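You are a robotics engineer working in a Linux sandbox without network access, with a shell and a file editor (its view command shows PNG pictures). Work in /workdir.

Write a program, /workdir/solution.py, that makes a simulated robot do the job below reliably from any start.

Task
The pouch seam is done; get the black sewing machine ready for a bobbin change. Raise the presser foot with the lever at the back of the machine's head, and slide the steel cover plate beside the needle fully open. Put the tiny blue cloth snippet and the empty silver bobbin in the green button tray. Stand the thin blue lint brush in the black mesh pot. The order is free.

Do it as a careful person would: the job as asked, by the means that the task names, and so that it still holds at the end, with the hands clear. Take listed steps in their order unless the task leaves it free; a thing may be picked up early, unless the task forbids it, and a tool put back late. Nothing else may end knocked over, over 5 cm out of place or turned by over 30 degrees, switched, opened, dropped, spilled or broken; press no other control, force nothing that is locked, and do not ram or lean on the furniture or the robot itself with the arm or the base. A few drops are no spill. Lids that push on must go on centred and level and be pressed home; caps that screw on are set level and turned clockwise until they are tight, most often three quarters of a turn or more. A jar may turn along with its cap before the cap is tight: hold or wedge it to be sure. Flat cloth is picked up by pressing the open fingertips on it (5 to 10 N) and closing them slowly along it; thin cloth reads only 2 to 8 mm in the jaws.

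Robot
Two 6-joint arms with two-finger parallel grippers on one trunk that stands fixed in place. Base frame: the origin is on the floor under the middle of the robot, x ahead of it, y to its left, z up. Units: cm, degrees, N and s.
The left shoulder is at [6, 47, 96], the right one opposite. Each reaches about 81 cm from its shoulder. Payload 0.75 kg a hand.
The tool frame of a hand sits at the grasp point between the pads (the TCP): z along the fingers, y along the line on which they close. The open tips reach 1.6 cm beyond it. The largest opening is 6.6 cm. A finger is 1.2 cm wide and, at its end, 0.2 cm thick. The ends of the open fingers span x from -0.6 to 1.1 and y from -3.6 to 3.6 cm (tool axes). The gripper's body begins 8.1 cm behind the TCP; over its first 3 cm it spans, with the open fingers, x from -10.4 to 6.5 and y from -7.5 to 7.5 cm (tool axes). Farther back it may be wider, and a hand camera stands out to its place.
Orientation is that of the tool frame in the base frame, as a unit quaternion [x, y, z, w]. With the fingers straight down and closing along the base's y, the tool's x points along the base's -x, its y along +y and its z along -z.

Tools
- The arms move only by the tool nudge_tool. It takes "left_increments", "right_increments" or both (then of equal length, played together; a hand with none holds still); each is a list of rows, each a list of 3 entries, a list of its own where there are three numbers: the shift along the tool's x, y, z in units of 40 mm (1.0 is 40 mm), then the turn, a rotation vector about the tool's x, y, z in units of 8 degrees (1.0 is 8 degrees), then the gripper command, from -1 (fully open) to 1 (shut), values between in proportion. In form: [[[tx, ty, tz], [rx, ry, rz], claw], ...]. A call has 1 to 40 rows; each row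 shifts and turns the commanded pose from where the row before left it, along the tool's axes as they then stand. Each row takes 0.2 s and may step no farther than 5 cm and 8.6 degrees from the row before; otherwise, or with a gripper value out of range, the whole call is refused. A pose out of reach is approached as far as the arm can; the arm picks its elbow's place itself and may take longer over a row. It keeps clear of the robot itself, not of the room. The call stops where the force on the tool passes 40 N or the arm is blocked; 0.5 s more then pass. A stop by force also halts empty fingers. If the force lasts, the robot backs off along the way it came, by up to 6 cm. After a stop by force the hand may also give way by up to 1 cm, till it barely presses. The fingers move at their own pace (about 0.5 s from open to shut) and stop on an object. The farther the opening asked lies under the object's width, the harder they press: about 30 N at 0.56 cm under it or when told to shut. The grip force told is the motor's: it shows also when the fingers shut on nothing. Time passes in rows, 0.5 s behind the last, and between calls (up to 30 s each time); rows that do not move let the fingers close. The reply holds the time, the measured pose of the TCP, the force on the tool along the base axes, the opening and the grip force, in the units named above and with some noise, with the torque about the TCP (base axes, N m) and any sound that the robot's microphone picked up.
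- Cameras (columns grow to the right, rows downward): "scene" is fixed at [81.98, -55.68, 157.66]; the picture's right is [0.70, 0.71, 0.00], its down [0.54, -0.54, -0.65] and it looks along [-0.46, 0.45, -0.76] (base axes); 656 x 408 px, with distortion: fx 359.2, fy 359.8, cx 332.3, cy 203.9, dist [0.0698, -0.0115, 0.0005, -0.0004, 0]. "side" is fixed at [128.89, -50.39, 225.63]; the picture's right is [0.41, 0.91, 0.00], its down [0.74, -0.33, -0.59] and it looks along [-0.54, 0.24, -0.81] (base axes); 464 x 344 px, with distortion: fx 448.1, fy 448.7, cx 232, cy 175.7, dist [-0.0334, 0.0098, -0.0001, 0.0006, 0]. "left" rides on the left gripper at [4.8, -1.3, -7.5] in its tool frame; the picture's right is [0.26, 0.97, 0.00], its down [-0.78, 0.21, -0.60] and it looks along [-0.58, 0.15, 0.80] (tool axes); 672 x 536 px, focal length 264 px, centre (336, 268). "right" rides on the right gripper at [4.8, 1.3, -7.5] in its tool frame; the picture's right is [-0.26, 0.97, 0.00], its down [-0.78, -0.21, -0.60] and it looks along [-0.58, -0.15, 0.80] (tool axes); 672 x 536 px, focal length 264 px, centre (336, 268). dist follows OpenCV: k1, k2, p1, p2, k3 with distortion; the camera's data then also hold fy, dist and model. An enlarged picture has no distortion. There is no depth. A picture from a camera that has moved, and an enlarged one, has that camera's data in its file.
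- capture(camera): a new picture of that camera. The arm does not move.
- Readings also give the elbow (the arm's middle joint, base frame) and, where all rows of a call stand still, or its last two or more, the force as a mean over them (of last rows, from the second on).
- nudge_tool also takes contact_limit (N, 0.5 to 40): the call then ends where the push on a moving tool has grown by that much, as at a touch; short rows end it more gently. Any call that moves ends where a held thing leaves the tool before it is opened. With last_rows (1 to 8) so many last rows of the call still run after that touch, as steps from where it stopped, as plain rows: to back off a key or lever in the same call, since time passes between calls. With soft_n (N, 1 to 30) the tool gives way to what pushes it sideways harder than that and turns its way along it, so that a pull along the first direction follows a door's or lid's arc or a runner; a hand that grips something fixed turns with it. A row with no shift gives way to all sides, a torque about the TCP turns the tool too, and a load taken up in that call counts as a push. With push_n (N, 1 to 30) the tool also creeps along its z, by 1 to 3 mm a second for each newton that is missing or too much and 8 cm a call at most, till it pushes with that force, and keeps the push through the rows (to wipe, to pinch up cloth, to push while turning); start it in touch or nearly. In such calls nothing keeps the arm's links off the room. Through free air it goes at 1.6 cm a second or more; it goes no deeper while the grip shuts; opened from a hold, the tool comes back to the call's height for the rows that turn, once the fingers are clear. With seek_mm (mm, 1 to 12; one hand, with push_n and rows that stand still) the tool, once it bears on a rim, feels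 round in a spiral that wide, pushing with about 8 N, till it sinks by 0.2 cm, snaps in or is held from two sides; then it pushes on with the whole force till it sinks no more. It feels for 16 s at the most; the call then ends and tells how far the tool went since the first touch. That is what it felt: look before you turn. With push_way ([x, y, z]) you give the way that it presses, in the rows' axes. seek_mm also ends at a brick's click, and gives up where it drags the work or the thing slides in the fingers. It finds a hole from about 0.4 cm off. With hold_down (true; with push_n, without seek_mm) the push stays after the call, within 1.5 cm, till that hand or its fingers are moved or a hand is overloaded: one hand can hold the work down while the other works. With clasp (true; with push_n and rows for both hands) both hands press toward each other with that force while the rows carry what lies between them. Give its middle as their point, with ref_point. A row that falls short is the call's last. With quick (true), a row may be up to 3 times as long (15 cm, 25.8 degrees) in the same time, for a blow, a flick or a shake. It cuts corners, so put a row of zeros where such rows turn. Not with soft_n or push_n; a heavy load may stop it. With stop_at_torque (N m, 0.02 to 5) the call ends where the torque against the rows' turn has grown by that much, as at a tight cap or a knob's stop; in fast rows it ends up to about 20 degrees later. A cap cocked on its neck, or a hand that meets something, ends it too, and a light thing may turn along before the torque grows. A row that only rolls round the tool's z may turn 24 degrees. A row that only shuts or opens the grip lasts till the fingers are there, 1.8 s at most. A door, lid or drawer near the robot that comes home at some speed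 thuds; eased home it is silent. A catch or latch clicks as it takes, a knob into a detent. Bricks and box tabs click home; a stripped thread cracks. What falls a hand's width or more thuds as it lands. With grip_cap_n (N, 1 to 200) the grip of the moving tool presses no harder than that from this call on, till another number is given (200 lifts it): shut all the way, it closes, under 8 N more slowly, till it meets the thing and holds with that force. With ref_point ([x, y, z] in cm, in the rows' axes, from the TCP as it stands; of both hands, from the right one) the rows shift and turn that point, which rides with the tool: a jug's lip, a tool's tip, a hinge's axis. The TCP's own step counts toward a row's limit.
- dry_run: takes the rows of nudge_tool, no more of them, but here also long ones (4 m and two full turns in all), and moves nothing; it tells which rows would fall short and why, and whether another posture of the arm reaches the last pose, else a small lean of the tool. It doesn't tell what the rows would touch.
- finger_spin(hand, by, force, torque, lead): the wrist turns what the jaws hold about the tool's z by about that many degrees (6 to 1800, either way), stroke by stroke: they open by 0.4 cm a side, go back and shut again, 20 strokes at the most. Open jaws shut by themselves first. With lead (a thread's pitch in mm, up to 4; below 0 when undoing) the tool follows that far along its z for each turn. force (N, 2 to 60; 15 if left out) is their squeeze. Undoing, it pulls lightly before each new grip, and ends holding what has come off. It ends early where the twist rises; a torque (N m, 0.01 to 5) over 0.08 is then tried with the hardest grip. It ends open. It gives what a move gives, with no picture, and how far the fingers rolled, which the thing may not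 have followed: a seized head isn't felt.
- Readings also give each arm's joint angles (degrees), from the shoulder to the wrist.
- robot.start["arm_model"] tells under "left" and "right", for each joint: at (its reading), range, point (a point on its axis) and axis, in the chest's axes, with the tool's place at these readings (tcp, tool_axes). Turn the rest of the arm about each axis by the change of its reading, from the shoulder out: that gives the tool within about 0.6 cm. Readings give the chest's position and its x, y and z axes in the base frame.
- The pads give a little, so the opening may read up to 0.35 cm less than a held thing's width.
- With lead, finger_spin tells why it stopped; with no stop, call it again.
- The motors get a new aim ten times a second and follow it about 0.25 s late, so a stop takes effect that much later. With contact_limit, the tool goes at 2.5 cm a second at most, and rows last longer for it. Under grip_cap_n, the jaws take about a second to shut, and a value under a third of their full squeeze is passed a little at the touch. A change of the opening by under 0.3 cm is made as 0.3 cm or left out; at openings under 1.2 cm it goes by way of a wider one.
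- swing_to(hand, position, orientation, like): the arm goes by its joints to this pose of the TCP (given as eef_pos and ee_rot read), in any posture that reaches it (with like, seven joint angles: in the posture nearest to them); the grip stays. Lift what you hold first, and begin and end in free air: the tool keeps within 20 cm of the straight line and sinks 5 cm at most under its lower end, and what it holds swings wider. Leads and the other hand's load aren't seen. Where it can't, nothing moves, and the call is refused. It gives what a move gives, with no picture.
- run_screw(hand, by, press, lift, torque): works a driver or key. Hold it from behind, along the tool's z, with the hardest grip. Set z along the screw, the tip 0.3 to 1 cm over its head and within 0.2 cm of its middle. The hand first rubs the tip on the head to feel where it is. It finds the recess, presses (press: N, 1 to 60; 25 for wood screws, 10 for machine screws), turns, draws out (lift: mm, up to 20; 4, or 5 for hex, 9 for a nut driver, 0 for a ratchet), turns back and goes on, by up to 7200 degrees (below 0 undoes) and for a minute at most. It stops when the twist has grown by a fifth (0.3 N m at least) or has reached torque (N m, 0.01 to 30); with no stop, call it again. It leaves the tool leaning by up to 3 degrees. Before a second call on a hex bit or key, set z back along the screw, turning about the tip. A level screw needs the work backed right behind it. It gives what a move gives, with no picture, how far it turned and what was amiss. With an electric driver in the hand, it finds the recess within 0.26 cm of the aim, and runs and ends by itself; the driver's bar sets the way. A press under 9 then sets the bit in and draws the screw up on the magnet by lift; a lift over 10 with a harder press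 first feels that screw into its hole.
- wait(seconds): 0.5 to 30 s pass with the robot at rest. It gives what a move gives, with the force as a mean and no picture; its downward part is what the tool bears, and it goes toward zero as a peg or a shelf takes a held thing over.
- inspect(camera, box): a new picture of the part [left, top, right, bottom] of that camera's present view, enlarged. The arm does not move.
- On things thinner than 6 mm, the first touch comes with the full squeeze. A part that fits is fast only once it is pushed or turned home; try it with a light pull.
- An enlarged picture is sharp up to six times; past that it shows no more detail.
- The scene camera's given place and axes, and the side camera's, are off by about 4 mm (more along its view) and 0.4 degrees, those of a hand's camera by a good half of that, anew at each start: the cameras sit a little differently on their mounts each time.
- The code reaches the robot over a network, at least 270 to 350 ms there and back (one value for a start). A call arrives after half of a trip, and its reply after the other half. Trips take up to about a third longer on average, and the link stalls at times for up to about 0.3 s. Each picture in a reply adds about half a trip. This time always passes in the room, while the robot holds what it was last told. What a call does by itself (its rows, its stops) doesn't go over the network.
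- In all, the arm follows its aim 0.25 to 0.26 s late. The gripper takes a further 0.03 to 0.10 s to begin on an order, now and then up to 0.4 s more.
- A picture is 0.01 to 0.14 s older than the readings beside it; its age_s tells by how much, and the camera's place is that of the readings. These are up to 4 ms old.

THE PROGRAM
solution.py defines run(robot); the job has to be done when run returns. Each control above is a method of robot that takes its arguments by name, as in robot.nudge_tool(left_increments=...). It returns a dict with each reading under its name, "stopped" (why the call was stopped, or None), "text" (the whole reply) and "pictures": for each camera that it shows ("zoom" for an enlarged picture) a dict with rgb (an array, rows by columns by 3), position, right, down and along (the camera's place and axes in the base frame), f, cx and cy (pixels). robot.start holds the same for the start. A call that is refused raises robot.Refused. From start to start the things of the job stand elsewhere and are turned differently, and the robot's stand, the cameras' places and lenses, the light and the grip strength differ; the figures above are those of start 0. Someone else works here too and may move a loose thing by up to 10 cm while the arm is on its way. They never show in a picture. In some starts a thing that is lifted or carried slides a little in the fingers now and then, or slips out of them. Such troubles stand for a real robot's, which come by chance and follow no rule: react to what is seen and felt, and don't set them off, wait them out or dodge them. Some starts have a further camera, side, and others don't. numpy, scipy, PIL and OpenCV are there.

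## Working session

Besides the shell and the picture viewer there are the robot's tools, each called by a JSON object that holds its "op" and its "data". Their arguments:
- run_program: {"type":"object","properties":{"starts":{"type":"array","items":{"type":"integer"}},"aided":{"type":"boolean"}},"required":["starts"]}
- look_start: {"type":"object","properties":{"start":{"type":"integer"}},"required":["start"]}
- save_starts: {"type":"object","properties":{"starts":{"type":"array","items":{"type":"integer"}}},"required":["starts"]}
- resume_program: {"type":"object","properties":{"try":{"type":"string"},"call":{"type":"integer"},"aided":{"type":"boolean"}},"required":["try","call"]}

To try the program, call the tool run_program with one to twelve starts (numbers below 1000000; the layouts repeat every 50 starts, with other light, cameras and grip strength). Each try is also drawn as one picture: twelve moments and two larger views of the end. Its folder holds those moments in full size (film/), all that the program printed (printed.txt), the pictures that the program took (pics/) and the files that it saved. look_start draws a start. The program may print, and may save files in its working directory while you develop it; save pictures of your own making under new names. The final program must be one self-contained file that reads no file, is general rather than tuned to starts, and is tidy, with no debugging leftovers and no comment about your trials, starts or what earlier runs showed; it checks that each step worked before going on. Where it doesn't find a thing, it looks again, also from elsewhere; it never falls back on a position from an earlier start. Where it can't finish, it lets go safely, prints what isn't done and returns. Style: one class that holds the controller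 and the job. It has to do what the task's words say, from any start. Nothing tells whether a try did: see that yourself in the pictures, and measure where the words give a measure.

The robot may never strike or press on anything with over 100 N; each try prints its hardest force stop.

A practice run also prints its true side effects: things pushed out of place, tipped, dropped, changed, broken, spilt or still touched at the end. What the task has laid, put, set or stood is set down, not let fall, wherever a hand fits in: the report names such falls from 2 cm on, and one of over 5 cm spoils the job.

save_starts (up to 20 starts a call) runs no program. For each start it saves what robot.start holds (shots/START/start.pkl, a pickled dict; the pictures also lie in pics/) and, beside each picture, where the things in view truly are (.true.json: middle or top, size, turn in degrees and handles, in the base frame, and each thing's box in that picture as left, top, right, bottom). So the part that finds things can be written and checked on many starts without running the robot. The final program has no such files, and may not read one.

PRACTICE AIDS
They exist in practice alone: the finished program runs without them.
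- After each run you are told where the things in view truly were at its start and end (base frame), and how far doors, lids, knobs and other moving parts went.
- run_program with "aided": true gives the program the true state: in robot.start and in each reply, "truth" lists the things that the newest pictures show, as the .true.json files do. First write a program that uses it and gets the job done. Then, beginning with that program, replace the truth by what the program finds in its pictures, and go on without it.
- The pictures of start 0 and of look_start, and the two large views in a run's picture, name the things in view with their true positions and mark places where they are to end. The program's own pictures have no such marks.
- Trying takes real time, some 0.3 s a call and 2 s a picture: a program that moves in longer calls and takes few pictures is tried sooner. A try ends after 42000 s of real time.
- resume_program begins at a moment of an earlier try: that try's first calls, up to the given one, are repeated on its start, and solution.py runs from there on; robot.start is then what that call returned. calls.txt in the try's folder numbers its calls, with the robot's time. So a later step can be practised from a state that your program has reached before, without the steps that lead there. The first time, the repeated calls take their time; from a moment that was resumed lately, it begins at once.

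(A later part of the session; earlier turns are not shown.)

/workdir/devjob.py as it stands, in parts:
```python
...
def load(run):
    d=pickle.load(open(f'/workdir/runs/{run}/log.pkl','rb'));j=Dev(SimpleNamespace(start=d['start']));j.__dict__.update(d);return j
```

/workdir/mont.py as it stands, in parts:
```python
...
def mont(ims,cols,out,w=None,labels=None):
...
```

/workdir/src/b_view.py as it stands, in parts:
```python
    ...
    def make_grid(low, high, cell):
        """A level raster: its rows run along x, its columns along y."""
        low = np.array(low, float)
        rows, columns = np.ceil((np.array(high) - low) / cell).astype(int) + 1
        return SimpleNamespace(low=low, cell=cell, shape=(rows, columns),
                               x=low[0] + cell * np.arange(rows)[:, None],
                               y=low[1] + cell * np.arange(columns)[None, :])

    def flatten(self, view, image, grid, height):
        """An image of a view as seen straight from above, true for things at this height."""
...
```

```bash
cd /workdir; cat src/b_view.py; cat devjob.py; cat solution.py; cat mont.py; cat build.sh
```

```text
    # ------------------------------------------------------------ pictures

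    def stated_pose(self, picture):
        left, _, right = np.linalg.svd(np.array([picture["right"], picture["down"], picture["along"]]).T)
        return self.pose(picture["position"], left @ right)

    def camera_pose(self, arm, read, errors=None):
        errors = arm.errors if errors is None else errors
        return self.true_pose(arm, read, errors) @ arm.mount @ self.small_pose(errors[9:15])

    def make_view(self, camera, picture):
        """A picture with its lens and its pose on the map."""
        lens = np.array([[picture["f"], 0, picture["cx"] - 0.5],
                         [0, picture.get("fy", picture["f"]), picture["cy"] - 0.5], [0, 0, 1]])
        view = SimpleNamespace(camera=camera, rgb=np.ascontiguousarray(picture["rgb"], np.uint8), lens=lens,
                               pose=self.stated_pose(picture), read=None)
        if camera in self.arms:
            arm = self.arms[camera]
            view.read = view.pose @ np.linalg.inv(arm.mount)
            view.pose = self.camera_pose(arm, view.read)
        return view

    def shoot(self, camera, box=None):
        if box is None:
            return self.make_view(camera, self.robot.capture(camera=camera)["pictures"][camera])
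        reply = self.robot.inspect(camera=camera, box=[int(round(edge)) for edge in box])
        return self.make_view(camera, reply["pictures"]["zoom"])

    def plain_view(self, camera):
        """The whole field of a camera as it stands now, without a new picture."""
        view = self.make_view(camera, self.robot.start["pictures"][camera])
        if camera in self.arms:
            view.pose = self.camera_pose(self.arms[camera], self.read_pose(self.arms[camera]))
        return view

    def project(self, view, points):
        local = self.carry(np.linalg.inv(view.pose), points) @ view.lens.T
        return local[..., :2] / np.maximum(local[..., 2:], 1e-3)

    def ground(self, view, pixels, height, pose=None):
        """Where the rays through these pixels meet a level plane."""
        pose = view.pose if pose is None else pose
        rays = np.c_[pixels, np.ones(len(pixels))] @ (pose[:3, :3] @ np.linalg.inv(view.lens)).T
        return pose[:2, 3] + rays[:, :2] * (height - pose[2, 3]) / np.minimum(rays[:, 2:], -1e-3)

    @staticmethod
    def make_grid(low, high, cell):
        """A level raster: its rows run along x, its columns along y."""
        low = np.array(low, float)
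        rows, columns = np.ceil((np.array(high) - low) / cell).astype(int) + 1
        return SimpleNamespace(low=low, cell=cell, shape=(rows, columns),
                               x=low[0] + cell * np.arange(rows)[:, None],
                               y=low[1] + cell * np.arange(columns)[None, :])

    def flatten(self, view, image, grid, height):
        """An image of a view as seen straight from above, true for things at this height."""
        cells = np.array([[0, grid.cell, grid.low[0]], [grid.cell, 0, grid.low[1]], [0, 0, height], [0, 0, 1]])
        warp = view.lens @ (np.linalg.inv(view.pose) @ cells)[:3]
        flat = cv2.warpPerspective(image, warp, grid.shape[::-1], flags=cv2.INTER_LINEAR | cv2.WARP_INVERSE_MAP)
        depth = warp[2, 0] * np.arange(grid.shape[1]) + warp[2, 1] * np.arange(grid.shape[0])[:, None] + warp[2, 2]
        flat[depth < 1] = 0
        return flat

    def covered(self, view, grid, height):
        inside = np.zeros(view.rgb.shape[:2], np.float32)
        inside[2:-2, 2:-2] = 1
        return self.flatten(view, inside, grid, height) > 0.99

    def mosaic(self, camera, zoom=3.5):
        """One sharp view of the work area, joined from enlargements of a fixed camera."""
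        plain = self.plain_view(camera)
        size = np.array(plain.rgb.shape[1::-1])
        area = self.make_grid(*WORK_AREA, 2.0)
        spots = np.stack(np.broadcast_arrays(area.x, area.y, TOP), axis=-1).reshape(-1, 3)
        pixels = self.project(plain, spots)
        pixels = pixels[((pixels > 0) & (pixels < size)).all(axis=1)]
        low, high = np.maximum(pixels.min(axis=0) - 8, 0), np.minimum(pixels.max(axis=0) + 8, size)
        tile = size / zoom
        counts = np.ceil((high - low) / (tile - 10)).astype(int)
        lens = np.array([[zoom, 0, -zoom * low[0]], [0, zoom, -zoom * low[1]], [0, 0, 1]]) @ plain.lens
        canvas = np.zeros((*np.ceil(zoom * (high - low)[::-1]).astype(int), 3), np.uint8)
        for index in np.ndindex(*counts):
            corner = np.minimum(low + (tile - 10) * index, size - tile)
            if not ((pixels > corner + 5) & (pixels < corner + tile - 5)).all(axis=1).any():
                continue
            part = self.shoot(camera, [*corner, *(corner + tile)])
            warp = lens @ np.linalg.inv(part.lens)
            inside = cv2.warpPerspective(np.full(part.rgb.shape[:2], 255, np.uint8), warp, canvas.shape[1::-1]) == 255
            canvas[inside] = cv2.warpPerspective(part.rgb, warp, canvas.shape[1::-1])[inside]
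        return SimpleNamespace(camera=camera, rgb=canvas, lens=lens, pose=plain.pose, read=None)

    # ------------------------------------------------- locating the hands

    @staticmethod
    def logs(rgb, blur=1.0):
        return np.log(cv2.GaussianBlur(rgb.astype(np.float32), (0, 0), blur) + 4).transpose(2, 0, 1)

    def woodiness(self, rgb):
        red, green, blue = self.logs(rgb)
        return (red - blue > 0.25) & (red - green > 0.1) & (red > 3.7)

    def goldness(self, rgb):
        red, green, blue = self.logs(rgb)
        return (green - blue > 0.4) & (red - green < 0.2) & (red - green > -0.1) & (green > 4.3)

    def grain(self, view, grid):
        """The fine pattern of the table's wood and the machine's bed, and where it is valid."""
        rgb = self.flatten(view, cv2.GaussianBlur(view.rgb, (0, 0), 0.6), grid, TOP)
        valid = cv2.erode(self.woodiness(rgb).astype(np.uint8), np.ones((5, 5)))
        valid |= cv2.dilate(self.goldness(rgb).astype(np.uint8), np.ones((7, 7)))
        valid = (valid > 0) & self.covered(view, grid, TOP)
        if view.read is not None:
            x, y, z = view.pose[:3, 3]
            valid &= np.hypot(grid.x - x, grid.y - y) < 2.0 * (z - TOP) + 4
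        weight = valid.astype(np.float32)

        def mean(image, spread):
            return cv2.GaussianBlur(image * weight, (0, 0), spread) / (cv2.GaussianBlur(weight, (0, 0), spread) + 1e-4)

        light = np.log(rgb.mean(axis=2, dtype=np.float32) + 5)
        detail = (mean(light, 1) - mean(light, 6)) * weight
        return detail / np.sqrt(mean(detail * detail, 6) + 0.008 ** 2), valid

    def match_patches(self, view, half, reach, most):
        """Correlation of patches of a hand's view with the map: their pixels, places and surfaces."""
        size = np.array(view.rgb.shape[1::-1])
        rim = self.ground(view, size * np.array([[0, 0], [1, 0], [1, 1], [0, 1]]), TOP)
        span = 2.0 * (view.pose[2, 3] - TOP) + 4
        limits = np.array([np.maximum(rim.min(axis=0), view.pose[:2, 3] - span),
                           np.minimum(rim.max(axis=0), view.pose[:2, 3] + span)])
        first, last = np.clip(np.rint((limits - self.grid.low) / self.grid.cell), 0, self.grid.shape).astype(int)
        if (last - first).min() < 4 * half:
            return None
        grid = self.make_grid(*(self.grid.low + np.array([first, last - 2]) * self.grid.cell), self.grid.cell)
        detail, valid = self.grain(view, grid)
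        window = (2 * half + 1,) * 2
        known = self.map_valid[first[0]:, first[1]:][:grid.shape[0], :grid.shape[1]]
        full = np.minimum(cv2.blur(valid.astype(np.float32), window), cv2.blur(known.astype(np.float32), window))
        full = full[half:-half, half:-half] > 0.45
        stride = max(half // 2, int(math.sqrt(full.sum() / most)))
        cells = np.argwhere(full[::stride, ::stride]) * stride
        if len(cells) < 12:
            return None
        padded, wide = np.pad(self.map_detail, reach), 2 * (half + reach) + 1
        surfaces = [cv2.matchTemplate(padded[first[0] + r:, first[1] + c:][:wide, :wide],
                                      detail[r:r + window[0], c:c + window[0]], cv2.TM_CCORR_NORMED)
                    for r, c in cells]
        places = grid.low + (cells + half) * grid.cell
        return self.project(view, np.c_[places, np.full(len(places), TOP)]), places, np.nan_to_num(surfaces)

    def align_roughly(self, view, centre, spread):
        """Searches widely for the camera pose at which most patches fit the map."""
        reach = 60
        found = self.match_patches(view, 18, reach, 150)
        if found is None:
            return
        pixels, places, surfaces = found
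        surfaces = np.array([cv2.dilate(np.maximum(surface, 0), np.ones((5, 5))) ** 2 for surface in surfaces])
        rays = np.c_[pixels, np.ones(len(pixels))] @ (view.pose[:3, :3] @ np.linalg.inv(view.lens)).T
        random, best = np.random.default_rng(0), np.zeros((1, 6))
        for count, scale in ((20000, 1), (4000, 0.3), (3000, 0.2), (3000, 0.12), (2000, 0.07)):
            tries = best[random.integers(len(best), size=count)] + random.normal(size=(count, 6)) * spread * scale
            turns = Rotation.from_rotvec(tries[:, :3], degrees=True).as_matrix()
            eyes = centre + turns @ (view.pose[:3, 3] - centre) + tries[:, 3:]
            ways = turns @ rays.T
            hits = eyes[:, :2, None] + ways[:, :2] * (TOP - eyes[:, 2, None, None]) / np.minimum(ways[:, 2:], -1e-3)
            cells = np.clip(np.rint((hits - places.T) / self.grid.cell) + reach, 0, 2 * reach).astype(int)
            votes = surfaces[np.arange(len(places)), cells[:, 0], cells[:, 1]].mean(axis=1)
            best = tries[np.argsort(-votes)[:100]]
        view.pose = self.pose(centre) @ self.small_pose(best[0]) @ self.pose(-centre) @ view.pose

    def align_finely(self, view, centre, reach):
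        """Fits the camera pose to the patches' peaks; gives its covariance and the share that agree."""
        found = self.match_patches(view, 16, reach, 300)
        if found is None:
            return None, 0.0
        pairs = []
        for pixel, place, surface in zip(*found):
            i, j = np.unravel_index(surface.argmax(), surface.shape)
            if surface[i, j] < 0.4 or min(i, j) == 0 or max(i, j) == 2 * reach:
                continue
            s = surface[i - 1:i + 2, j - 1:j + 2].astype(float)
            cross = (s[0, 2] + s[2, 0] - s[2, 2] - s[0, 0]) / 4
            curve = np.array([[2 * s[1, 1] - s[2, 1] - s[0, 1], cross], [cross, 2 * s[1, 1] - s[1, 2] - s[1, 0]]])
            sharp, ways = np.linalg.eigh(curve)
            if sharp[0] > 1e-6:
                rest = np.clip(np.linalg.solve(curve, [s[2, 1] - s[0, 1], s[1, 2] - s[1, 0]]) / 2, -1, 1)
                pairs.append((pixel, place + (rest + [i - reach, j - reach]) * self.grid.cell,
                              (ways * np.sqrt(sharp / (1.05 - s[1, 1]))).T))
        if len(pairs) < 12:
            return None, 0.0
        pixels, places, weights = map(np.array, zip(*pairs))

        def moved(six):
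            return self.pose(centre) @ self.small_pose(six) @ self.pose(-centre) @ view.pose

        def misfit(six):
            miss = (self.ground(view, pixels, TOP, moved(six)) - places) / self.grid.cell
            return np.r_[2 * np.einsum("nij,nj->ni", weights, miss).ravel(), six / [10, 10, 10, 3, 3, 3]]

        fit = least_squares(misfit, np.zeros(6), loss="cauchy")
        view.pose = moved(fit.x)
        agree = np.linalg.norm(fit.fun[:-6].reshape(-1, 2), axis=1) < 1.5
        return np.linalg.pinv(fit.jac.T @ fit.jac), agree.sum() / len(found[0])

    def locate(self, view):
        """Finds a hand's view on the map and refits that arm's errors; False if it doesn't match."""
        arm = self.arms[view.camera]
        guess, centre = self.camera_pose(arm, view.read), self.true_pose(arm, view.read)[:3, 3]
        spread = np.array([3.0, 3.0, 3.0, 0.6, 0.6, 0.6]) / (1 + len(arm.fixes) / 2)
        for twist in (0, 6, -6) if len(arm.fixes) < 2 else (0,):
            view.pose = self.pose(centre) @ self.small_pose(np.array([0, 0, twist, 0, 0, 0])) @ self.pose(-centre) @ guess
            for _ in range(2 if not arm.fixes else 1 if len(arm.fixes) < 5 else 0):
                self.align_roughly(view, centre, spread)
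            for reach in (10, 5, 4):
                covariance, share = self.align_finely(view, centre, reach)
            if share > 0.35:
                noise = 9 * covariance + np.diag([0.12, 0.12, 0.12, 0.06, 0.06, 0.06]) ** 2
                arm.fixes.append((view.read, view.pose, centre, np.linalg.inv(np.linalg.cholesky(noise))))
                self.fit_errors(arm)
                break
        view.pose = self.camera_pose(arm, view.read)
        return share > 0.35

    def fit_errors(self, arm):
        def misfit(errors):
            parts = [errors / ERROR_SPREAD]
            for read, seen, centre, weight in arm.fixes:
                miss = seen @ np.linalg.inv(self.camera_pose(arm, read, errors))
                spin = Rotation.from_matrix(miss[:3, :3]).as_rotvec(degrees=True)
                parts.append(weight @ np.r_[spin, self.carry(miss, centre) - centre])
            return np.concatenate(parts)

        arm.errors = least_squares(misfit, arm.errors, loss="soft_l1", f_scale=1.5, x_scale=ERROR_SPREAD,
                                   ftol=1e-4, max_nfev=25).x

import sys,pickle,time,copy
from job import *
np.set_printoptions(precision=2,suppress=True,linewidth=200)
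class Dev(BobbinChange):
    def __init__(s,robot):
        s.log=[];s.tag='';super().__init__(robot)
    def shoot(s,camera,box=None):
        v=super().shoot(camera,box);v.tag=s.tag;v.reading={k:x for k,x in s.reading.items() if k not in('pictures','text','truth')}
        if s.tag!='tile':s.log.append(v)
        return v
    def mosaic(s,*a,**k):
        t=s.tag;s.tag='tile';v=super().mosaic(*a,**k);s.tag=t;v.tag='mosaic';v.reading={k:x for k,x in s.reading.items() if k not in('pictures','text','truth')};s.log.append(v);return v
    def align_finely(s,*a):
        c,sh=super().align_finely(*a);s.share=sh;return c,sh
    def locate(s,v):
        t=time.time();arm=s.arms[v.camera];a=s.true_pose(arm,v.read);ok=super().locate(v);b=s.true_pose(arm,v.read)
        print('  locate',v.camera,ok,round(s.share,2),'moved',b[:3,3]-a[:3,3],round(np.degrees(Rotation.from_matrix(a[:3,:3].T@b[:3,:3]).magnitude()),2),round(time.time()-t,1));return ok
    def send(s,arm,rows,**k):
        ok=super().send(arm,rows,**k)
        if not ok:print('  STOP',s.reading['stopped'][:150])
        return ok
    def say(s,arm,t=''):
        l=s.reading;h=arm.name;print(t,'t',l['clock'],'p',s.where(arm)[:3,3],'F',l[h+'_force'],'w',l[h+'_gripper_width'],l[h+'_finger_force'],'q',np.delete(np.round(l[h+'_joint angles']),2),l.get('sound',''))
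    def zoom_at(s,camera,P,z):
        v=s.plain_view(camera);u=s.project(v,np.array(P,float));size=np.array(v.rgb.shape[1::-1]);t=size/z
        c=np.clip(u-t/2,0,size-t);return s.shoot(camera,[*c,*(c+t)])
    def save(s):
        st=dict(s.robot.start)
        d={k:v for k,v in s.__dict__.items() if k not in('robot','map_detail','map_valid')}
        pickle.dump(dict(d,start=st),open('log.pkl','wb'))
def load(run):
    d=pickle.load(open(f'/workdir/runs/{run}/log.pkl','rb'));j=Dev(SimpleNamespace(start=d['start']));j.__dict__.update(d);return j
import sys; sys.path.insert(0,'/workdir')
from devjob import *
def run(robot):
    j=Dev(robot);L,R=j.left,j.right
    P=lambda arm,p,*o:j.motor_joints(arm,j.pose(p,j.pointing(*o)))
    j.swing(L,P(L,[22,28,112],-50),P(L,[12,72,112],76))
    j.swing(R,P(R,[24,-52,110],-15))
    v=j.mosaic('scene');j.map_detail,j.map_valid=j.grain(v,j.grid)
    j.tag='cal'
    for p,*o in [([32,-24,104],20),([38,-18,95],-30),([38,-18,95],115),([50,-14,95],35,30),([44,-28,95],90,35),([42,-22,95],-60,30),([36,-10,104],55,-10)]:
        j.swing(R,P(R,p,*o));j.locate(j.shoot('right'))
    print(R.errors)
    j.tag='grip';w=j.where(R)
    j.zoom_at('scene',j.carry(w,[0,0,-7]),3)
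    j.swing(R,P(R,[24,-52,110],-15))
    j.swing(L,P(L,[22,28,112],-50))
    j.tag='cal'
    for p,*o in [([32,8,106],-50),([32,8,106],30),([38,0,100],-50,25),([32,14,103],0,35),([30,22,106],-70,-5)]:
        j.swing(L,P(L,p,*o));j.locate(j.shoot('left'))
    print(L.errors)
    j.save()
import sys,cv2,numpy as np
def mont(ims,cols,out,w=None,labels=None):
    ims=[cv2.imread(i) if isinstance(i,str) else i for i in ims]
    if w: ims=[cv2.resize(i,(w,int(i.shape[0]*w/i.shape[1])),interpolation=cv2.INTER_AREA if i.shape[1]>w else cv2.INTER_CUBIC) for i in ims]
    H=max(i.shape[0] for i in ims);W=max(i.shape[1] for i in ims)
    rows=(len(ims)+cols-1)//cols
    M=np.zeros((H*rows,W*cols,3),np.uint8)
    for k,i in enumerate(ims):
        i=i.copy()
        if labels: cv2.putText(i,str(labels[k]),(3,14),0,0.5,(0,255,255),1)
        r,c=divmod(k,cols);M[r*H:r*H+i.shape[0],c*W:c*W+i.shape[1]]=i
    cv2.imwrite(out,M)
if __name__=='__main__':
    mont(sys.argv[4:],int(sys.argv[2]),sys.argv[1],int(sys.argv[3]) or None,[s.split('/')[-3][-8:]+'/'+s.split('/')[-1][:-4] if s.count('/')>=2 else s for s in sys.argv[4:]])
cd /workdir; cat src/*.py > job.py
```

View /workdir/start0/pics/000_scene.png

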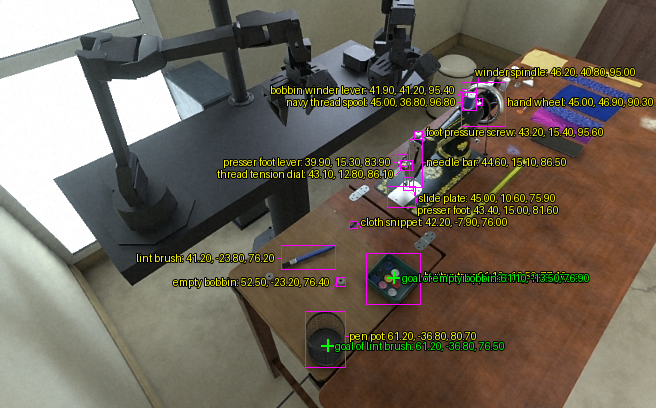

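```bash
cd /workdir; python3 summ.py | head -60; cat summ.py; ls runs; python3 - <<'E'
from devjob import *
from mont import mont
ims=[]
for r in ['005_start3','005_start8','006_start1','006_start5','006_start6','006_start10','006_start18']:
    j=load(r);print(r,[(v.tag,v.camera,v.rgb.shape) for v in j.log][:3],len(j.log))
j=load('006_start1');cv2.imwrite('v/a.png',j.log[0].rgb[...,::-1])
E
```

```text
0 ['scene', 'right', 'left', 'side'] scene [ 81.98 -55.68 157.66] (408, 656, 3) 359 L [32.66, 13.61, 104.22] R [26.42, -11.9, 107.76] [-0.02, -0.01, 96.01] 263.6
   lever [41.5, 15.3, 87.2] [0.0, 1.0, 0.0] [[39.3, 15.3, 82.6]] -0.0 plate [45.0, 10.6, 75.9] 0.0 [0.0, 5.2] needle 0.77
   snip [42.2, -7.9, 76.0] 76.2 bob [52.5, -23.2, 76.4] brush [41.2, -23.8, 76.2] -110.0 [15.0, 1.3, 0.8] tray [61.1, -13.5, 77.1] 4.0 [10.0, 10.0, 2.6] pot [61.2, -36.8, 80.7] [8.0, 8.0, 9.8]
1 ['scene', 'right', 'left', 'side'] scene [ 66.78 -47.84 165.37] (408, 656, 3) 431 L [31.96, 15.24, 104.26] R [26.94, -10.77, 106.5] [0.0, -0.01, 95.99] 263.6
   lever [36.5, 20.3, 87.2] [0.0, 1.0, 0.0] [[34.3, 20.3, 82.6]] -0.0 plate [40.0, 15.6, 75.9] 0.0 [0.0, 5.2] needle 0.77
   snip [37.2, -2.9, 76.0] 76.2 bob [40.2, -9.1, 76.4] brush [39.9, -15.8, 76.2] -24.0 [15.0, 1.3, 0.8] tray [53.8, -1.6, 77.1] 140.0 [10.0, 10.0, 2.6] pot [37.3, -31.5, 80.7] [8.0, 8.0, 9.8]
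   other {'pink bobbin'}
2 ['scene', 'right', 'left', 'side'] scene [ 80.92 -61.34 155.84] (408, 656, 3) 361 L [33.88, 10.26, 104.09] R [34.57, -23.64, 108.07] [0.0, -0.03, 96.0] 263.6
   lever [41.5, 15.3, 87.2] [0.0, 1.0, 0.0] [[39.3, 15.3, 82.6]] -0.0 plate [45.0, 10.6, 75.9] 0.0 [0.0, 5.2] needle 0.77
   snip [42.2, -7.9, 76.0] 76.2 bob [49.9, -22.6, 76.4] brush [39.2, -21.8, 76.2] -90.0 [15.0, 1.3, 0.8] tray [58.7, -14.3, 77.1] -2.0 [10.0, 10.0, 2.6] pot [60.8, -36.4, 80.7] [8.0, 8.0, 9.8]
   other {'pink bobbin'}
3 ['scene', 'right', 'left', 'side'] scene [-16.43  45.93 143.01] (408, 656, 3) 539 L [29.82, 19.12, 111.52] R [28.57, -5.17, 104.12] [-0.01, 0.01, 95.99] 263.6
   lever [36.5, 25.3, 87.2] [0.0, 1.0, 0.0] [[34.3, 25.3, 82.6]] -0.0 plate [40.0, 20.6, 75.9] 0.0 [0.0, 5.2] needle 0.77
   snip [37.2, 2.2, 76.0] 76.2 bob [58.3, -16.8, 76.4] brush [39.8, -12.2, 76.2] 167.0 [15.0, 1.3, 0.8] tray [44.3, 0.8, 77.1] 179.0 [10.0, 10.0, 2.6] pot [43.0, -23.3, 80.7] [8.0, 8.0, 9.8]
   other {'pink bobbin', 'button'}
4 ['scene', 'right', 'left', 'side'] scene [ 75.82 -44.36 162.13] (408, 656, 3) 379 L [33.12, 12.46, 104.17] R [27.94, -7.73, 109.33] [0.01, 0.01, 96.01] 263.6
   lever [36.5, 20.3, 87.2] [0.0, 1.0, 0.0] [[34.3, 20.3, 82.6]] -0.0 plate [40.0, 15.6, 75.9] 0.0 [0.0, 5.2] needle 0.77
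   snip [37.2, -2.8, 76.0] 76.2 bob [51.1, -20.0, 76.4] brush [43.8, -4.5, 76.2] -137.0 [15.0, 1.3, 0.8] tray [56.2, -2.2, 77.1] 93.0 [10.0, 10.0, 2.6] pot [51.7, -31.7, 80.7] [8.0, 8.0, 9.8]
   other {'button'}
5 ['scene', 'right', 'left', 'side'] scene [107.57 -31.12 189.74] (408, 656, 3) 539 L [31.47, 16.34, 104.19] R [36.8, -20.0, 104.22] [-0.0, 0.01, 96.01] 263.6
   lever [36.5, 20.3, 87.2] [0.0, 1.0, 0.0] [[34.3, 20.3, 82.6]] -0.0 plate [40.0, 15.6, 75.9] 0.0 [0.0, 5.2] needle 0.77
   snip [37.2, -2.9, 76.0] 76.2 bob [46.1, -27.4, 76.4] brush [34.4, -11.3, 76.2] -95.0 [15.0, 1.3, 0.8] tray [55.2, -17.2, 77.1] 71.0 [10.0, 10.0, 2.6] pot [55.2, -30.2, 80.7] [8.0, 8.0, 9.8]
   other {'pink bobbin', 'table leaf', 'button'}
6 ['scene', 'right', 'left', 'side'] scene [ 80.52 -62.45 146.4 ] (408, 656, 3) 405 L [30.75, 17.66, 106.67] R [27.79, -8.24, 108.35] [0.01, -0.01, 96.0] 263.6
   lever [36.5, 20.3, 87.2] [0.0, 1.0, 0.0] [[34.3, 20.3, 82.6]] -0.0 plate [40.0, 15.6, 75.9] 0.0 [0.0, 5.2] needle 0.77
   snip [37.2, -2.9, 76.0] 76.2 bob [53.3, -20.1, 76.4] brush [55.3, -9.8, 76.2] 1.0 [15.0, 1.3, 0.8] tray [53.9, -0.5, 77.2] -57.0 [10.0, 10.0, 2.6] pot [55.1, -31.6, 80.7] [8.0, 8.0, 9.8]
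   other {'table leaf'}
7 ['scene', 'right', 'left', 'side'] scene [ 82.62 -12.97 166.26] (408, 656, 3) 530 L [25.97, 13.04, 109.96] R [33.9, -10.26, 104.14] [0.0, 0.0, 96.0] 263.6
   lever [36.5, 20.3, 87.2] [0.0, 1.0, 0.0] [[34.3, 20.3, 82.6]] -0.0 plate [40.0, 15.6, 75.9] 0.0 [0.0, 5.2] needle 0.77
   snip [37.2, -2.9, 76.0] 76.2 bob [48.0, -20.8, 76.4] brush [53.2, -12.6, 76.2] -44.0 [15.0, 1.3, 0.8] tray [51.2, 2.0, 77.2] 100.0 [10.0, 10.0, 2.6] pot [51.2, -32.2, 80.7] [8.0, 8.0, 9.8]
   other {'pink bobbin', 'table leaf', 'button'}
8 ['scene', 'right', 'left', 'side'] scene [ 82.23 -55.15 156.67] (408, 656, 3) 392 L [33.92, 10.28, 104.15] R [26.77, -11.08, 109.32] [0.01, -0.01, 96.0] 263.6
   lever [41.5, 15.3, 87.2] [0.0, 1.0, 0.0] [[39.3, 15.3, 82.6]] -0.0 plate [45.0, 10.6, 75.9] 0.0 [0.0, 5.2] needle 0.77
   snip [42.3, -7.8, 76.0] 76.2 bob [56.1, -19.2, 76.4] brush [58.9, -24.3, 76.2] -10.0 [15.0, 1.3, 0.8] tray [59.7, -8.9, 77.1] -7.0 [10.0, 10.0, 2.6] pot [54.5, -34.1, 80.7] [8.0, 8.0, 9.8]
   other {'button'}
9 ['scene', 'right', 'left', 'side'] scene [117.19 -38.22 182.22] (408, 656, 3) 539 L [27.48, 9.19, 107.19] R [30.12, -18.72, 110.01] [-0.0, -0.01, 96.01] 263.6
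   lever [41.5, 15.3, 87.2] [0.0, 1.0, 0.0] [[39.3, 15.3, 82.6]] -0.0 plate [45.0, 10.6, 75.9] 0.0 [0.0, 5.2] needle 0.77
   snip [42.2, -7.9, 76.0] 76.2 bob [51.0, -11.5, 76.4] brush [39.5, -22.9, 76.2] -84.0 [15.0, 1.3, 0.8] tray [60.0, -11.0, 77.1] 9.0 [10.0, 10.0, 2.6] pot [55.8, -32.0, 80.7] [8.0, 8.0, 9.8]
   other {'pink bobbin'}
10 ['scene', 'right', 'left', 'side'] scene [-20.14  34.82 150.45] (408, 656, 3) 539 L [36.89, 19.78, 104.19] R [27.79, -8.34, 106.86] [-0.0, -0.0, 96.0] 263.6
   lever [36.5, 25.3, 87.2] [0.0, 1.0, 0.0] [[34.3, 25.3, 82.6]] -0.0 plate [40.0, 20.6, 75.9] 0.0 [0.0, 5.2] needle 0.77
   snip [37.2, 2.1, 76.0] 76.2 bob [51.2, -4.1, 76.4] brush [36.3, -16.6, 76.2] -103.0 [15.0, 1.3, 0.8] tray [49.4, 6.8, 77.1] -149.0 [10.0, 10.0, 2.6] pot [48.2, -27.8, 80.7] [8.0, 8.0, 9.8]
   other {'button'}
11 ['scene', 'right', 'left', 'side'] scene [ 84.69 -17.29 164.15] (408, 656, 3) 452 L [30.74, 17.66, 112.03] R [33.38, -11.78, 104.12] [0.01, 0.01, 96.0] 263.6
   lever [36.5, 20.3, 87.2] [0.0, 1.0, 0.0] [[34.3, 20.3, 82.6]] -0.0 plate [40.0, 15.6, 75.9] 0.0 [0.0, 5.2] needle 0.77
   snip [37.2, -2.9, 76.0] 76.2 bob [57.1, -8.4, 76.4] brush [36.1, -14.9, 76.2] -51.0 [15.0, 1.3, 0.8] tray [51.3, 2.4, 77.2] 21.0 [10.0, 10.0, 2.6] pot [43.5, -33.2, 80.7] [8.0, 8.0, 9.8]
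   other {'pink bobbin', 'table leaf', 'button'}
12 ['scene', 'right', 'left', 'side'] scene [ 92.33 -15.19 162.24] (408, 656, 3) 508 L [33.07, 12.65, 104.15] R [27.72, -8.5, 106.72] [0.01, -0.0, 96.0] 263.6
   lever [41.5, 20.3, 87.2] [0.0, 1.0, 0.0] [[39.3, 20.3, 82.6]] -0.0 plate [45.0, 15.6, 75.9] 0.0 [0.0, 5.2] needle 0.77
   snip [42.2, -2.9, 76.0] 76.2 bob [53.7, -9.1, 76.4] brush [39.4, -20.7, 76.2] 64.0 [15.0, 1.3, 0.8] tray [57.9, 1.3, 77.2] 60.0 [10.0, 10.0, 2.6] pot [60.8, -29.1, 80.7] [8.0, 8.0, 9.8]
   other {'button'}
13 ['scene', 'right', 'left', 'side'] scene [ 86.19 -34.83 158.84] (408, 656, 3) 377 L [31.53, 16.28, 110.9] R [33.21, -12.3, 104.13] [-0.01, 0.01, 95.99] 263.6
   lever [36.5, 20.3, 87.2] [0.0, 1.0, 0.0] [[34.3, 20.3, 82.6]] -0.0 plate [40.0, 15.6, 75.9] 0.0 [0.0, 5.2] needle 0.77
   snip [37.2, -2.9, 76.0] 76.2 bob [57.4, -15.4, 76.4] brush [37.2, -25.4, 76.2] -28.0 [15.0, 1.3, 0.8] tray [56.0, 1.9, 77.2] -14.0 [10.0, 10.0, 2.6] pot [57.5, -28.6, 80.7] [8.0, 8.0, 9.8]
   other {'pink bobbin', 'table leaf'}
14 ['scene', 'right', 'left', 'side'] scene [ 57.35 -48.41 163.04] (408, 656, 3) 370 L [39.06, 22.37, 104.2] R [26.34, -12.11, 110.56] [-0.01, -0.02, 96.02] 263.6
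   lever [36.5, 20.3, 87.2] [0.0, 1.0, 0.0] [[34.3, 20.3, 82.6]] -0.0 plate [40.0, 15.6, 75.9] 0.0 [0.0, 5.2] needle 0.77
   snip [37.2, -2.9, 76.0] 76.2 bob [58.4, -19.8, 76.4] brush [44.6, -16.5, 76.2] -20.0 [15.0, 1.3, 0.8] tray [44.8, 1.0, 77.1] 68.0 [10.0, 10.0, 2.6] pot [50.4, -27.5, 80.7] [8.0, 8.0, 9.8]
   other {'stitch length lever'}
15 ['scene', 'right', 'left', 'side'] scene [ 79.82 -33.88 161.5 ] (408, 656, 3) 430 L [26.2, 12.58, 107.37] R [27.01, -10.58, 107.16] [0.02, 0.01, 96.0] 263.6
import json,pickle,sys,glob,numpy as np
for s in sorted(int(x.split('/')[1]) for x in glob.glob('shots/*/start.pkl')):
    d=pickle.load(open(f'shots/{s}/start.pkl','rb'))
    T={}
    for f in glob.glob(f'shots/{s}/pics/*.true.json'):
        for t in json.load(open(f))['things']: T[t['name']]=t
    g=lambda n,k='centre':T[n].get(k) if n in T else None
    print(s,list(d['pictures']),'scene',d['pictures']['scene']['position'],d['pictures']['scene']['rgb'].shape,round(d['pictures']['scene']['f']),'L',d['left_eef_pos'],'R',d['right_eef_pos'],d['chest position'],d['pictures']['left']['f'])
    print('   lever',g('presser foot lever','pivot'),g('presser foot lever','axis'),g('presser foot lever','handles'),g('presser foot lever','now'),'plate',g('slide plate'),g('slide plate','now'),g('slide plate','shut_open'),'needle',g('needle bar','now'))
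    print('   snip',g('cloth snippet'),g('cloth snippet','top_z'),'bob',g('empty bobbin'),'brush',g('lint brush'),g('lint brush','yaw'),g('lint brush','size'),'tray',g('button tray'),g('button tray','yaw'),g('button tray','size'),'pot',g('pen pot'),g('pen pot','size'))
    o=set(T)-{'presser foot lever','slide plate','cloth snippet','button tray','empty bobbin','lint brush','pen pot','foot pressure screw','thread take-up lever','thread tension dial','needle bar','presser foot','navy thread spool','bobbin winder lever','winder spindle','hand wheel'}
    if o: print('   other',o)
002_start0
003_start0
004_start14
004_start3
004_start7
004_start8
005_start3
005_start8
006_start1
006_start10
006_start18
006_start5
006_start6
005_start3 [('mosaic', 'scene', (1029, 1843, 3)), ('cal', 'right', (536, 672, 3)), ('cal', 'right', (536, 672, 3))] 14
005_start8 [('mosaic', 'scene', (1046, 1459, 3)), ('cal', 'right', (536, 672, 3)), ('cal', 'right', (536, 672, 3))] 14
006_start1 [('mosaic', 'scene', (1016, 1624, 3)), ('cal', 'right', (536, 672, 3)), ('cal', 'right', (536, 672, 3))] 14
006_start5 [('mosaic', 'scene', (899, 1619, 3)), ('cal', 'right', (536, 672, 3)), ('cal', 'right', (536, 672, 3))] 14
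006_start6 [('mosaic', 'scene', (1017, 1512, 3)), ('cal', 'right', (536, 672, 3)), ('cal', 'right', (536, 672, 3))] 14
006_start10 [('mosaic', 'scene', (1118, 1929, 3)), ('cal', 'right', (536, 672, 3)), ('cal', 'right', (536, 672, 3))] 14
006_start18 [('mosaic', 'scene', (977, 1863, 3)), ('cal', 'right', (536, 672, 3)), ('cal', 'right', (536, 672, 3))] 14Exception ignored on flushing sys.stdout:
BrokenPipeError: [Errno 32] Broken pipe
```

View /workdir/v/a.png

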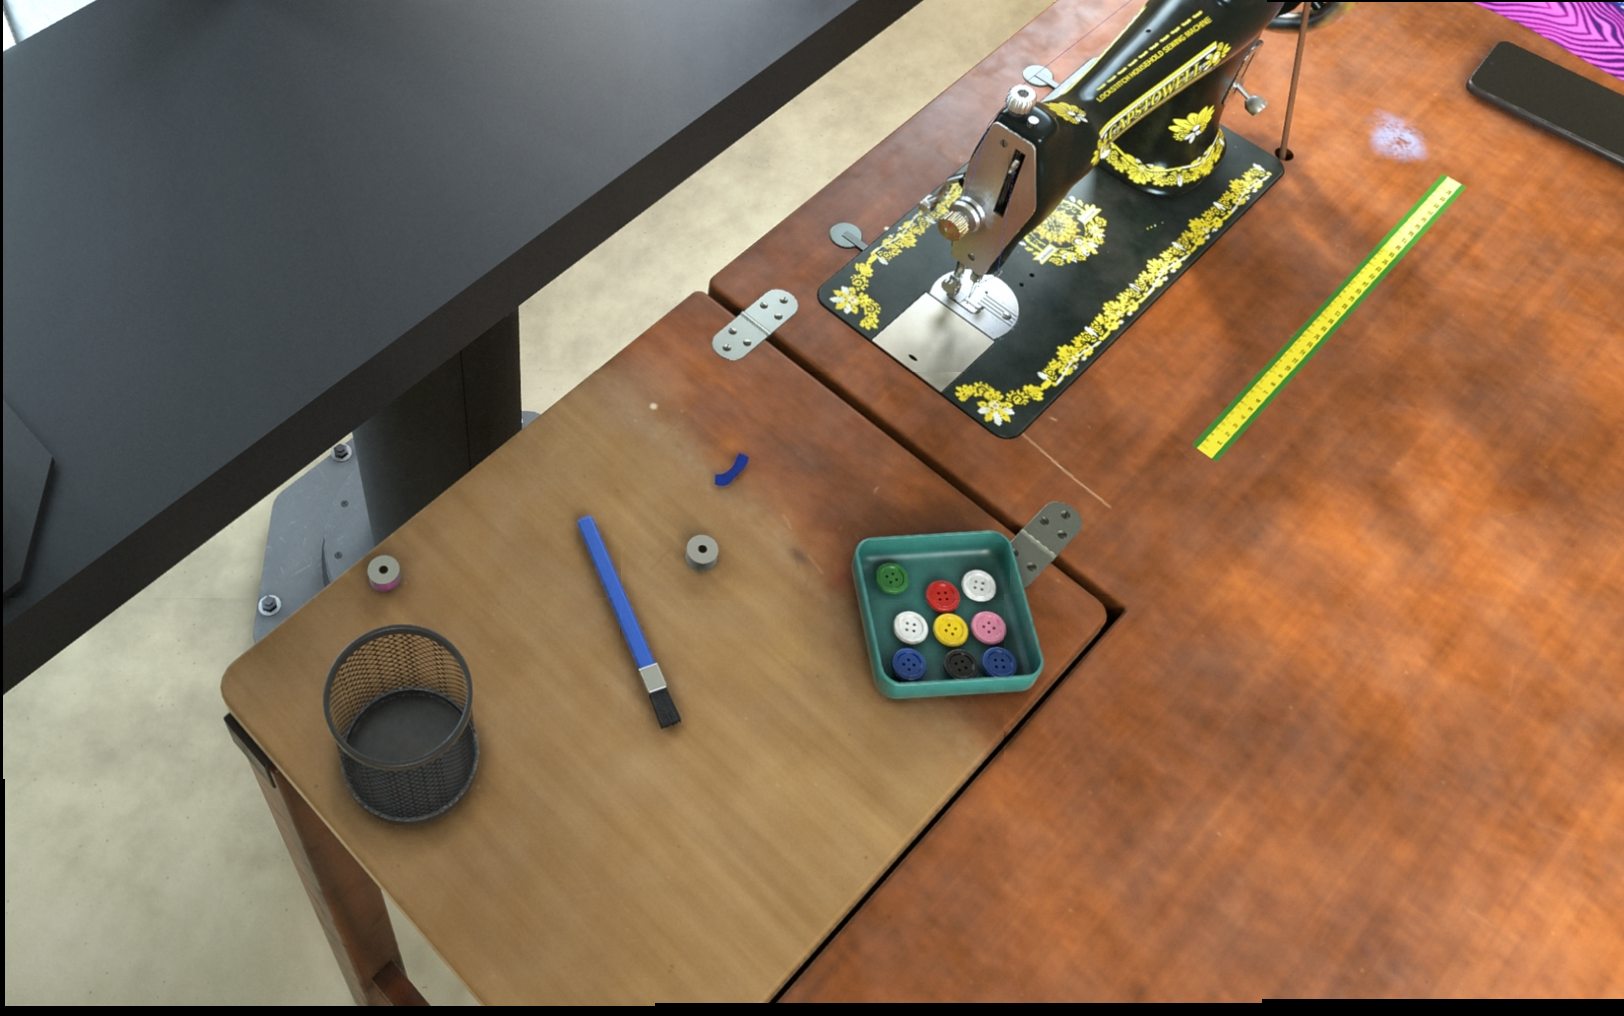

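```bash
cd /workdir; python3 - <<'E'
from devjob import *
from mont import mont
j=load('006_start1')
mont([v.rgb[...,::-1] for v in j.log[1:]if v.tag=='cal'],4,'v/a.png',480)
ims=[]
for r in ['005_start3','005_start8','006_start1','006_start5','006_start6','006_start10','006_start18']:
    j=load(r);ims+=[v.rgb[...,::-1] for v in j.log if v.tag=='grip']
mont(ims[:6],3,'v/b.png',600)
E
```

```text
(no output)
```

View /workdir/v/a.png

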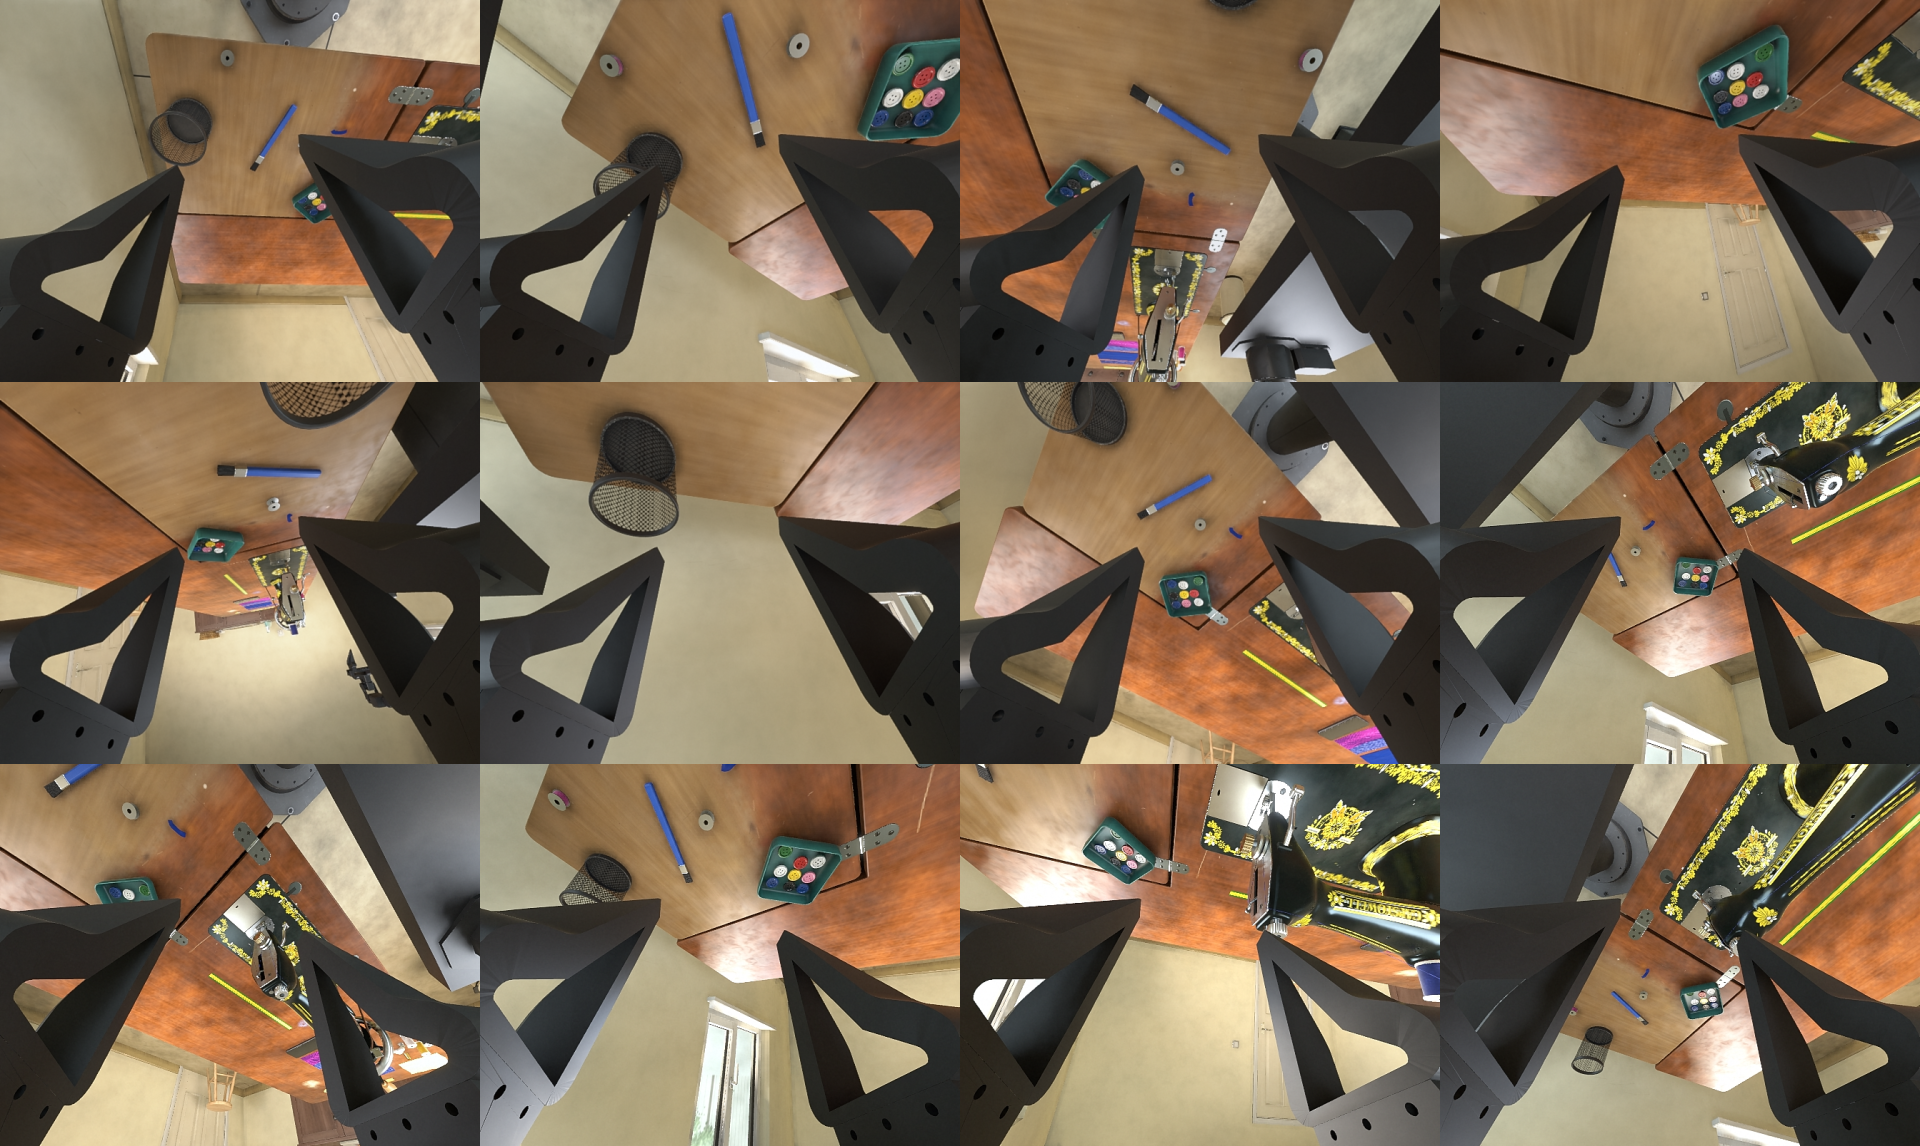

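View /workdir/v/b.png

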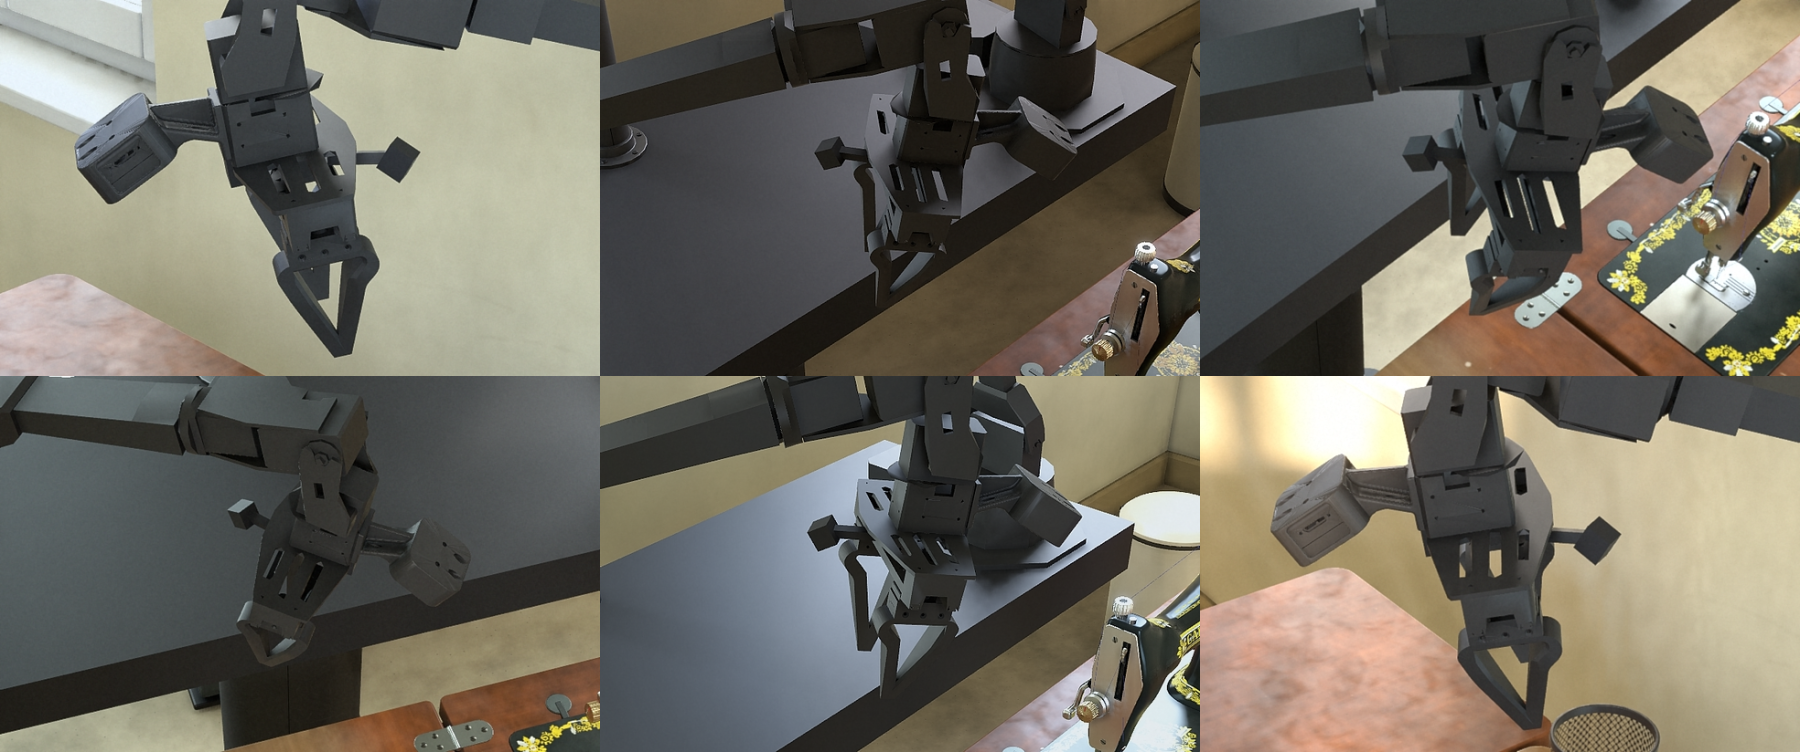

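```bash
cd /workdir; python3 - <<'E'
from devjob import *
from mont import mont
ims=[]
for r in ['005_start3','005_start8','006_start5','006_start6','006_start10','006_start18']:
    j=load(r);v=j.log[0]
    g=j.make_grid([24,-44],[70,40],0.1)
    ims.append(j.flatten(v,v.rgb,g,76)[...,::-1])
mont(ims,2,'v/a.png')
import json,glob
for f in glob.glob('shots/1/pics/*scene.true.json'):
    for t in json.load(open(f))['things']:
        if t['name'] in('slide plate','presser foot lever','cloth snippet','presser foot','needle bar','thread take-up lever'):print(t)
j=load('006_start1');print(j.right.palm,j.right.limits.T,j.right.upper,j.right.fore,j.right.shoulder)
E
```

```text
{'name': 'presser foot lever', 'centre': [34.9, 20.3, 83.9], 'handles': [[34.3, 20.3, 82.6]], 'moves': 'turns', 'axis': [0.0, 1.0, 0.0], 'pivot': [36.5, 20.3, 87.2], 'now': -0.0, 'shut_open': [0.0, 80.0], 'box': [439, 167, 453, 179]}
{'name': 'slide plate', 'centre': [40.0, 15.6, 75.9], 'handles': [[39.9, 13.4, 76.0]], 'moves': 'slides', 'axis': [0.0, -1.0, 0.0], 'now': 0.0, 'shut_open': [0.0, 5.2], 'box': [427, 202, 462, 231]}
{'name': 'cloth snippet', 'centre': [37.2, -2.9, 76.0], 'corners': [[36.7, -1.5, 76.0], [37.2, -4.5, 76.1], [37.6, -4.2, 75.9], [37.3, -1.2, 75.9]], 'top_z': 76.2, 'own_corners': [[37.8, -3.7, 75.8], [37.5, -1.6, 75.8], [36.7, -1.5, 76.0], [36.8, -4.0, 76.2]], 'lies_open': 1.0, 'box': [381, 247, 391, 257]}
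{'name': 'thread take-up lever', 'centre': [40.0, 18.7, 92.0], 'moves': 'slides', 'axis': [0.0, 0.0, 1.0], 'now': -0.0, 'shut_open': [-3.5, 1.2]}
{'name': 'needle bar', 'centre': [39.6, 20.1, 86.5], 'moves': 'slides', 'axis': [0.0, 0.0, -1.0], 'now': 0.77, 'shut_open': [-0.3, 2.9], 'box': [454, 151, 475, 204]}
{'name': 'presser foot', 'centre': [38.4, 20.0, 81.6], 'moves': 'slides', 'axis': [0.0, 0.0, 1.0], 'now': -0.0, 'shut_open': [0.0, 1.0], 'box': [446, 193, 459, 208]}
19.97116170882405 [[-175. -104.    2. -175. -105. -175.]
 [ 175.   70.  178.  175.  126.  175.]] 30.581218092155844 30.00200993266951 [  6.   -47.01  95.99]
```

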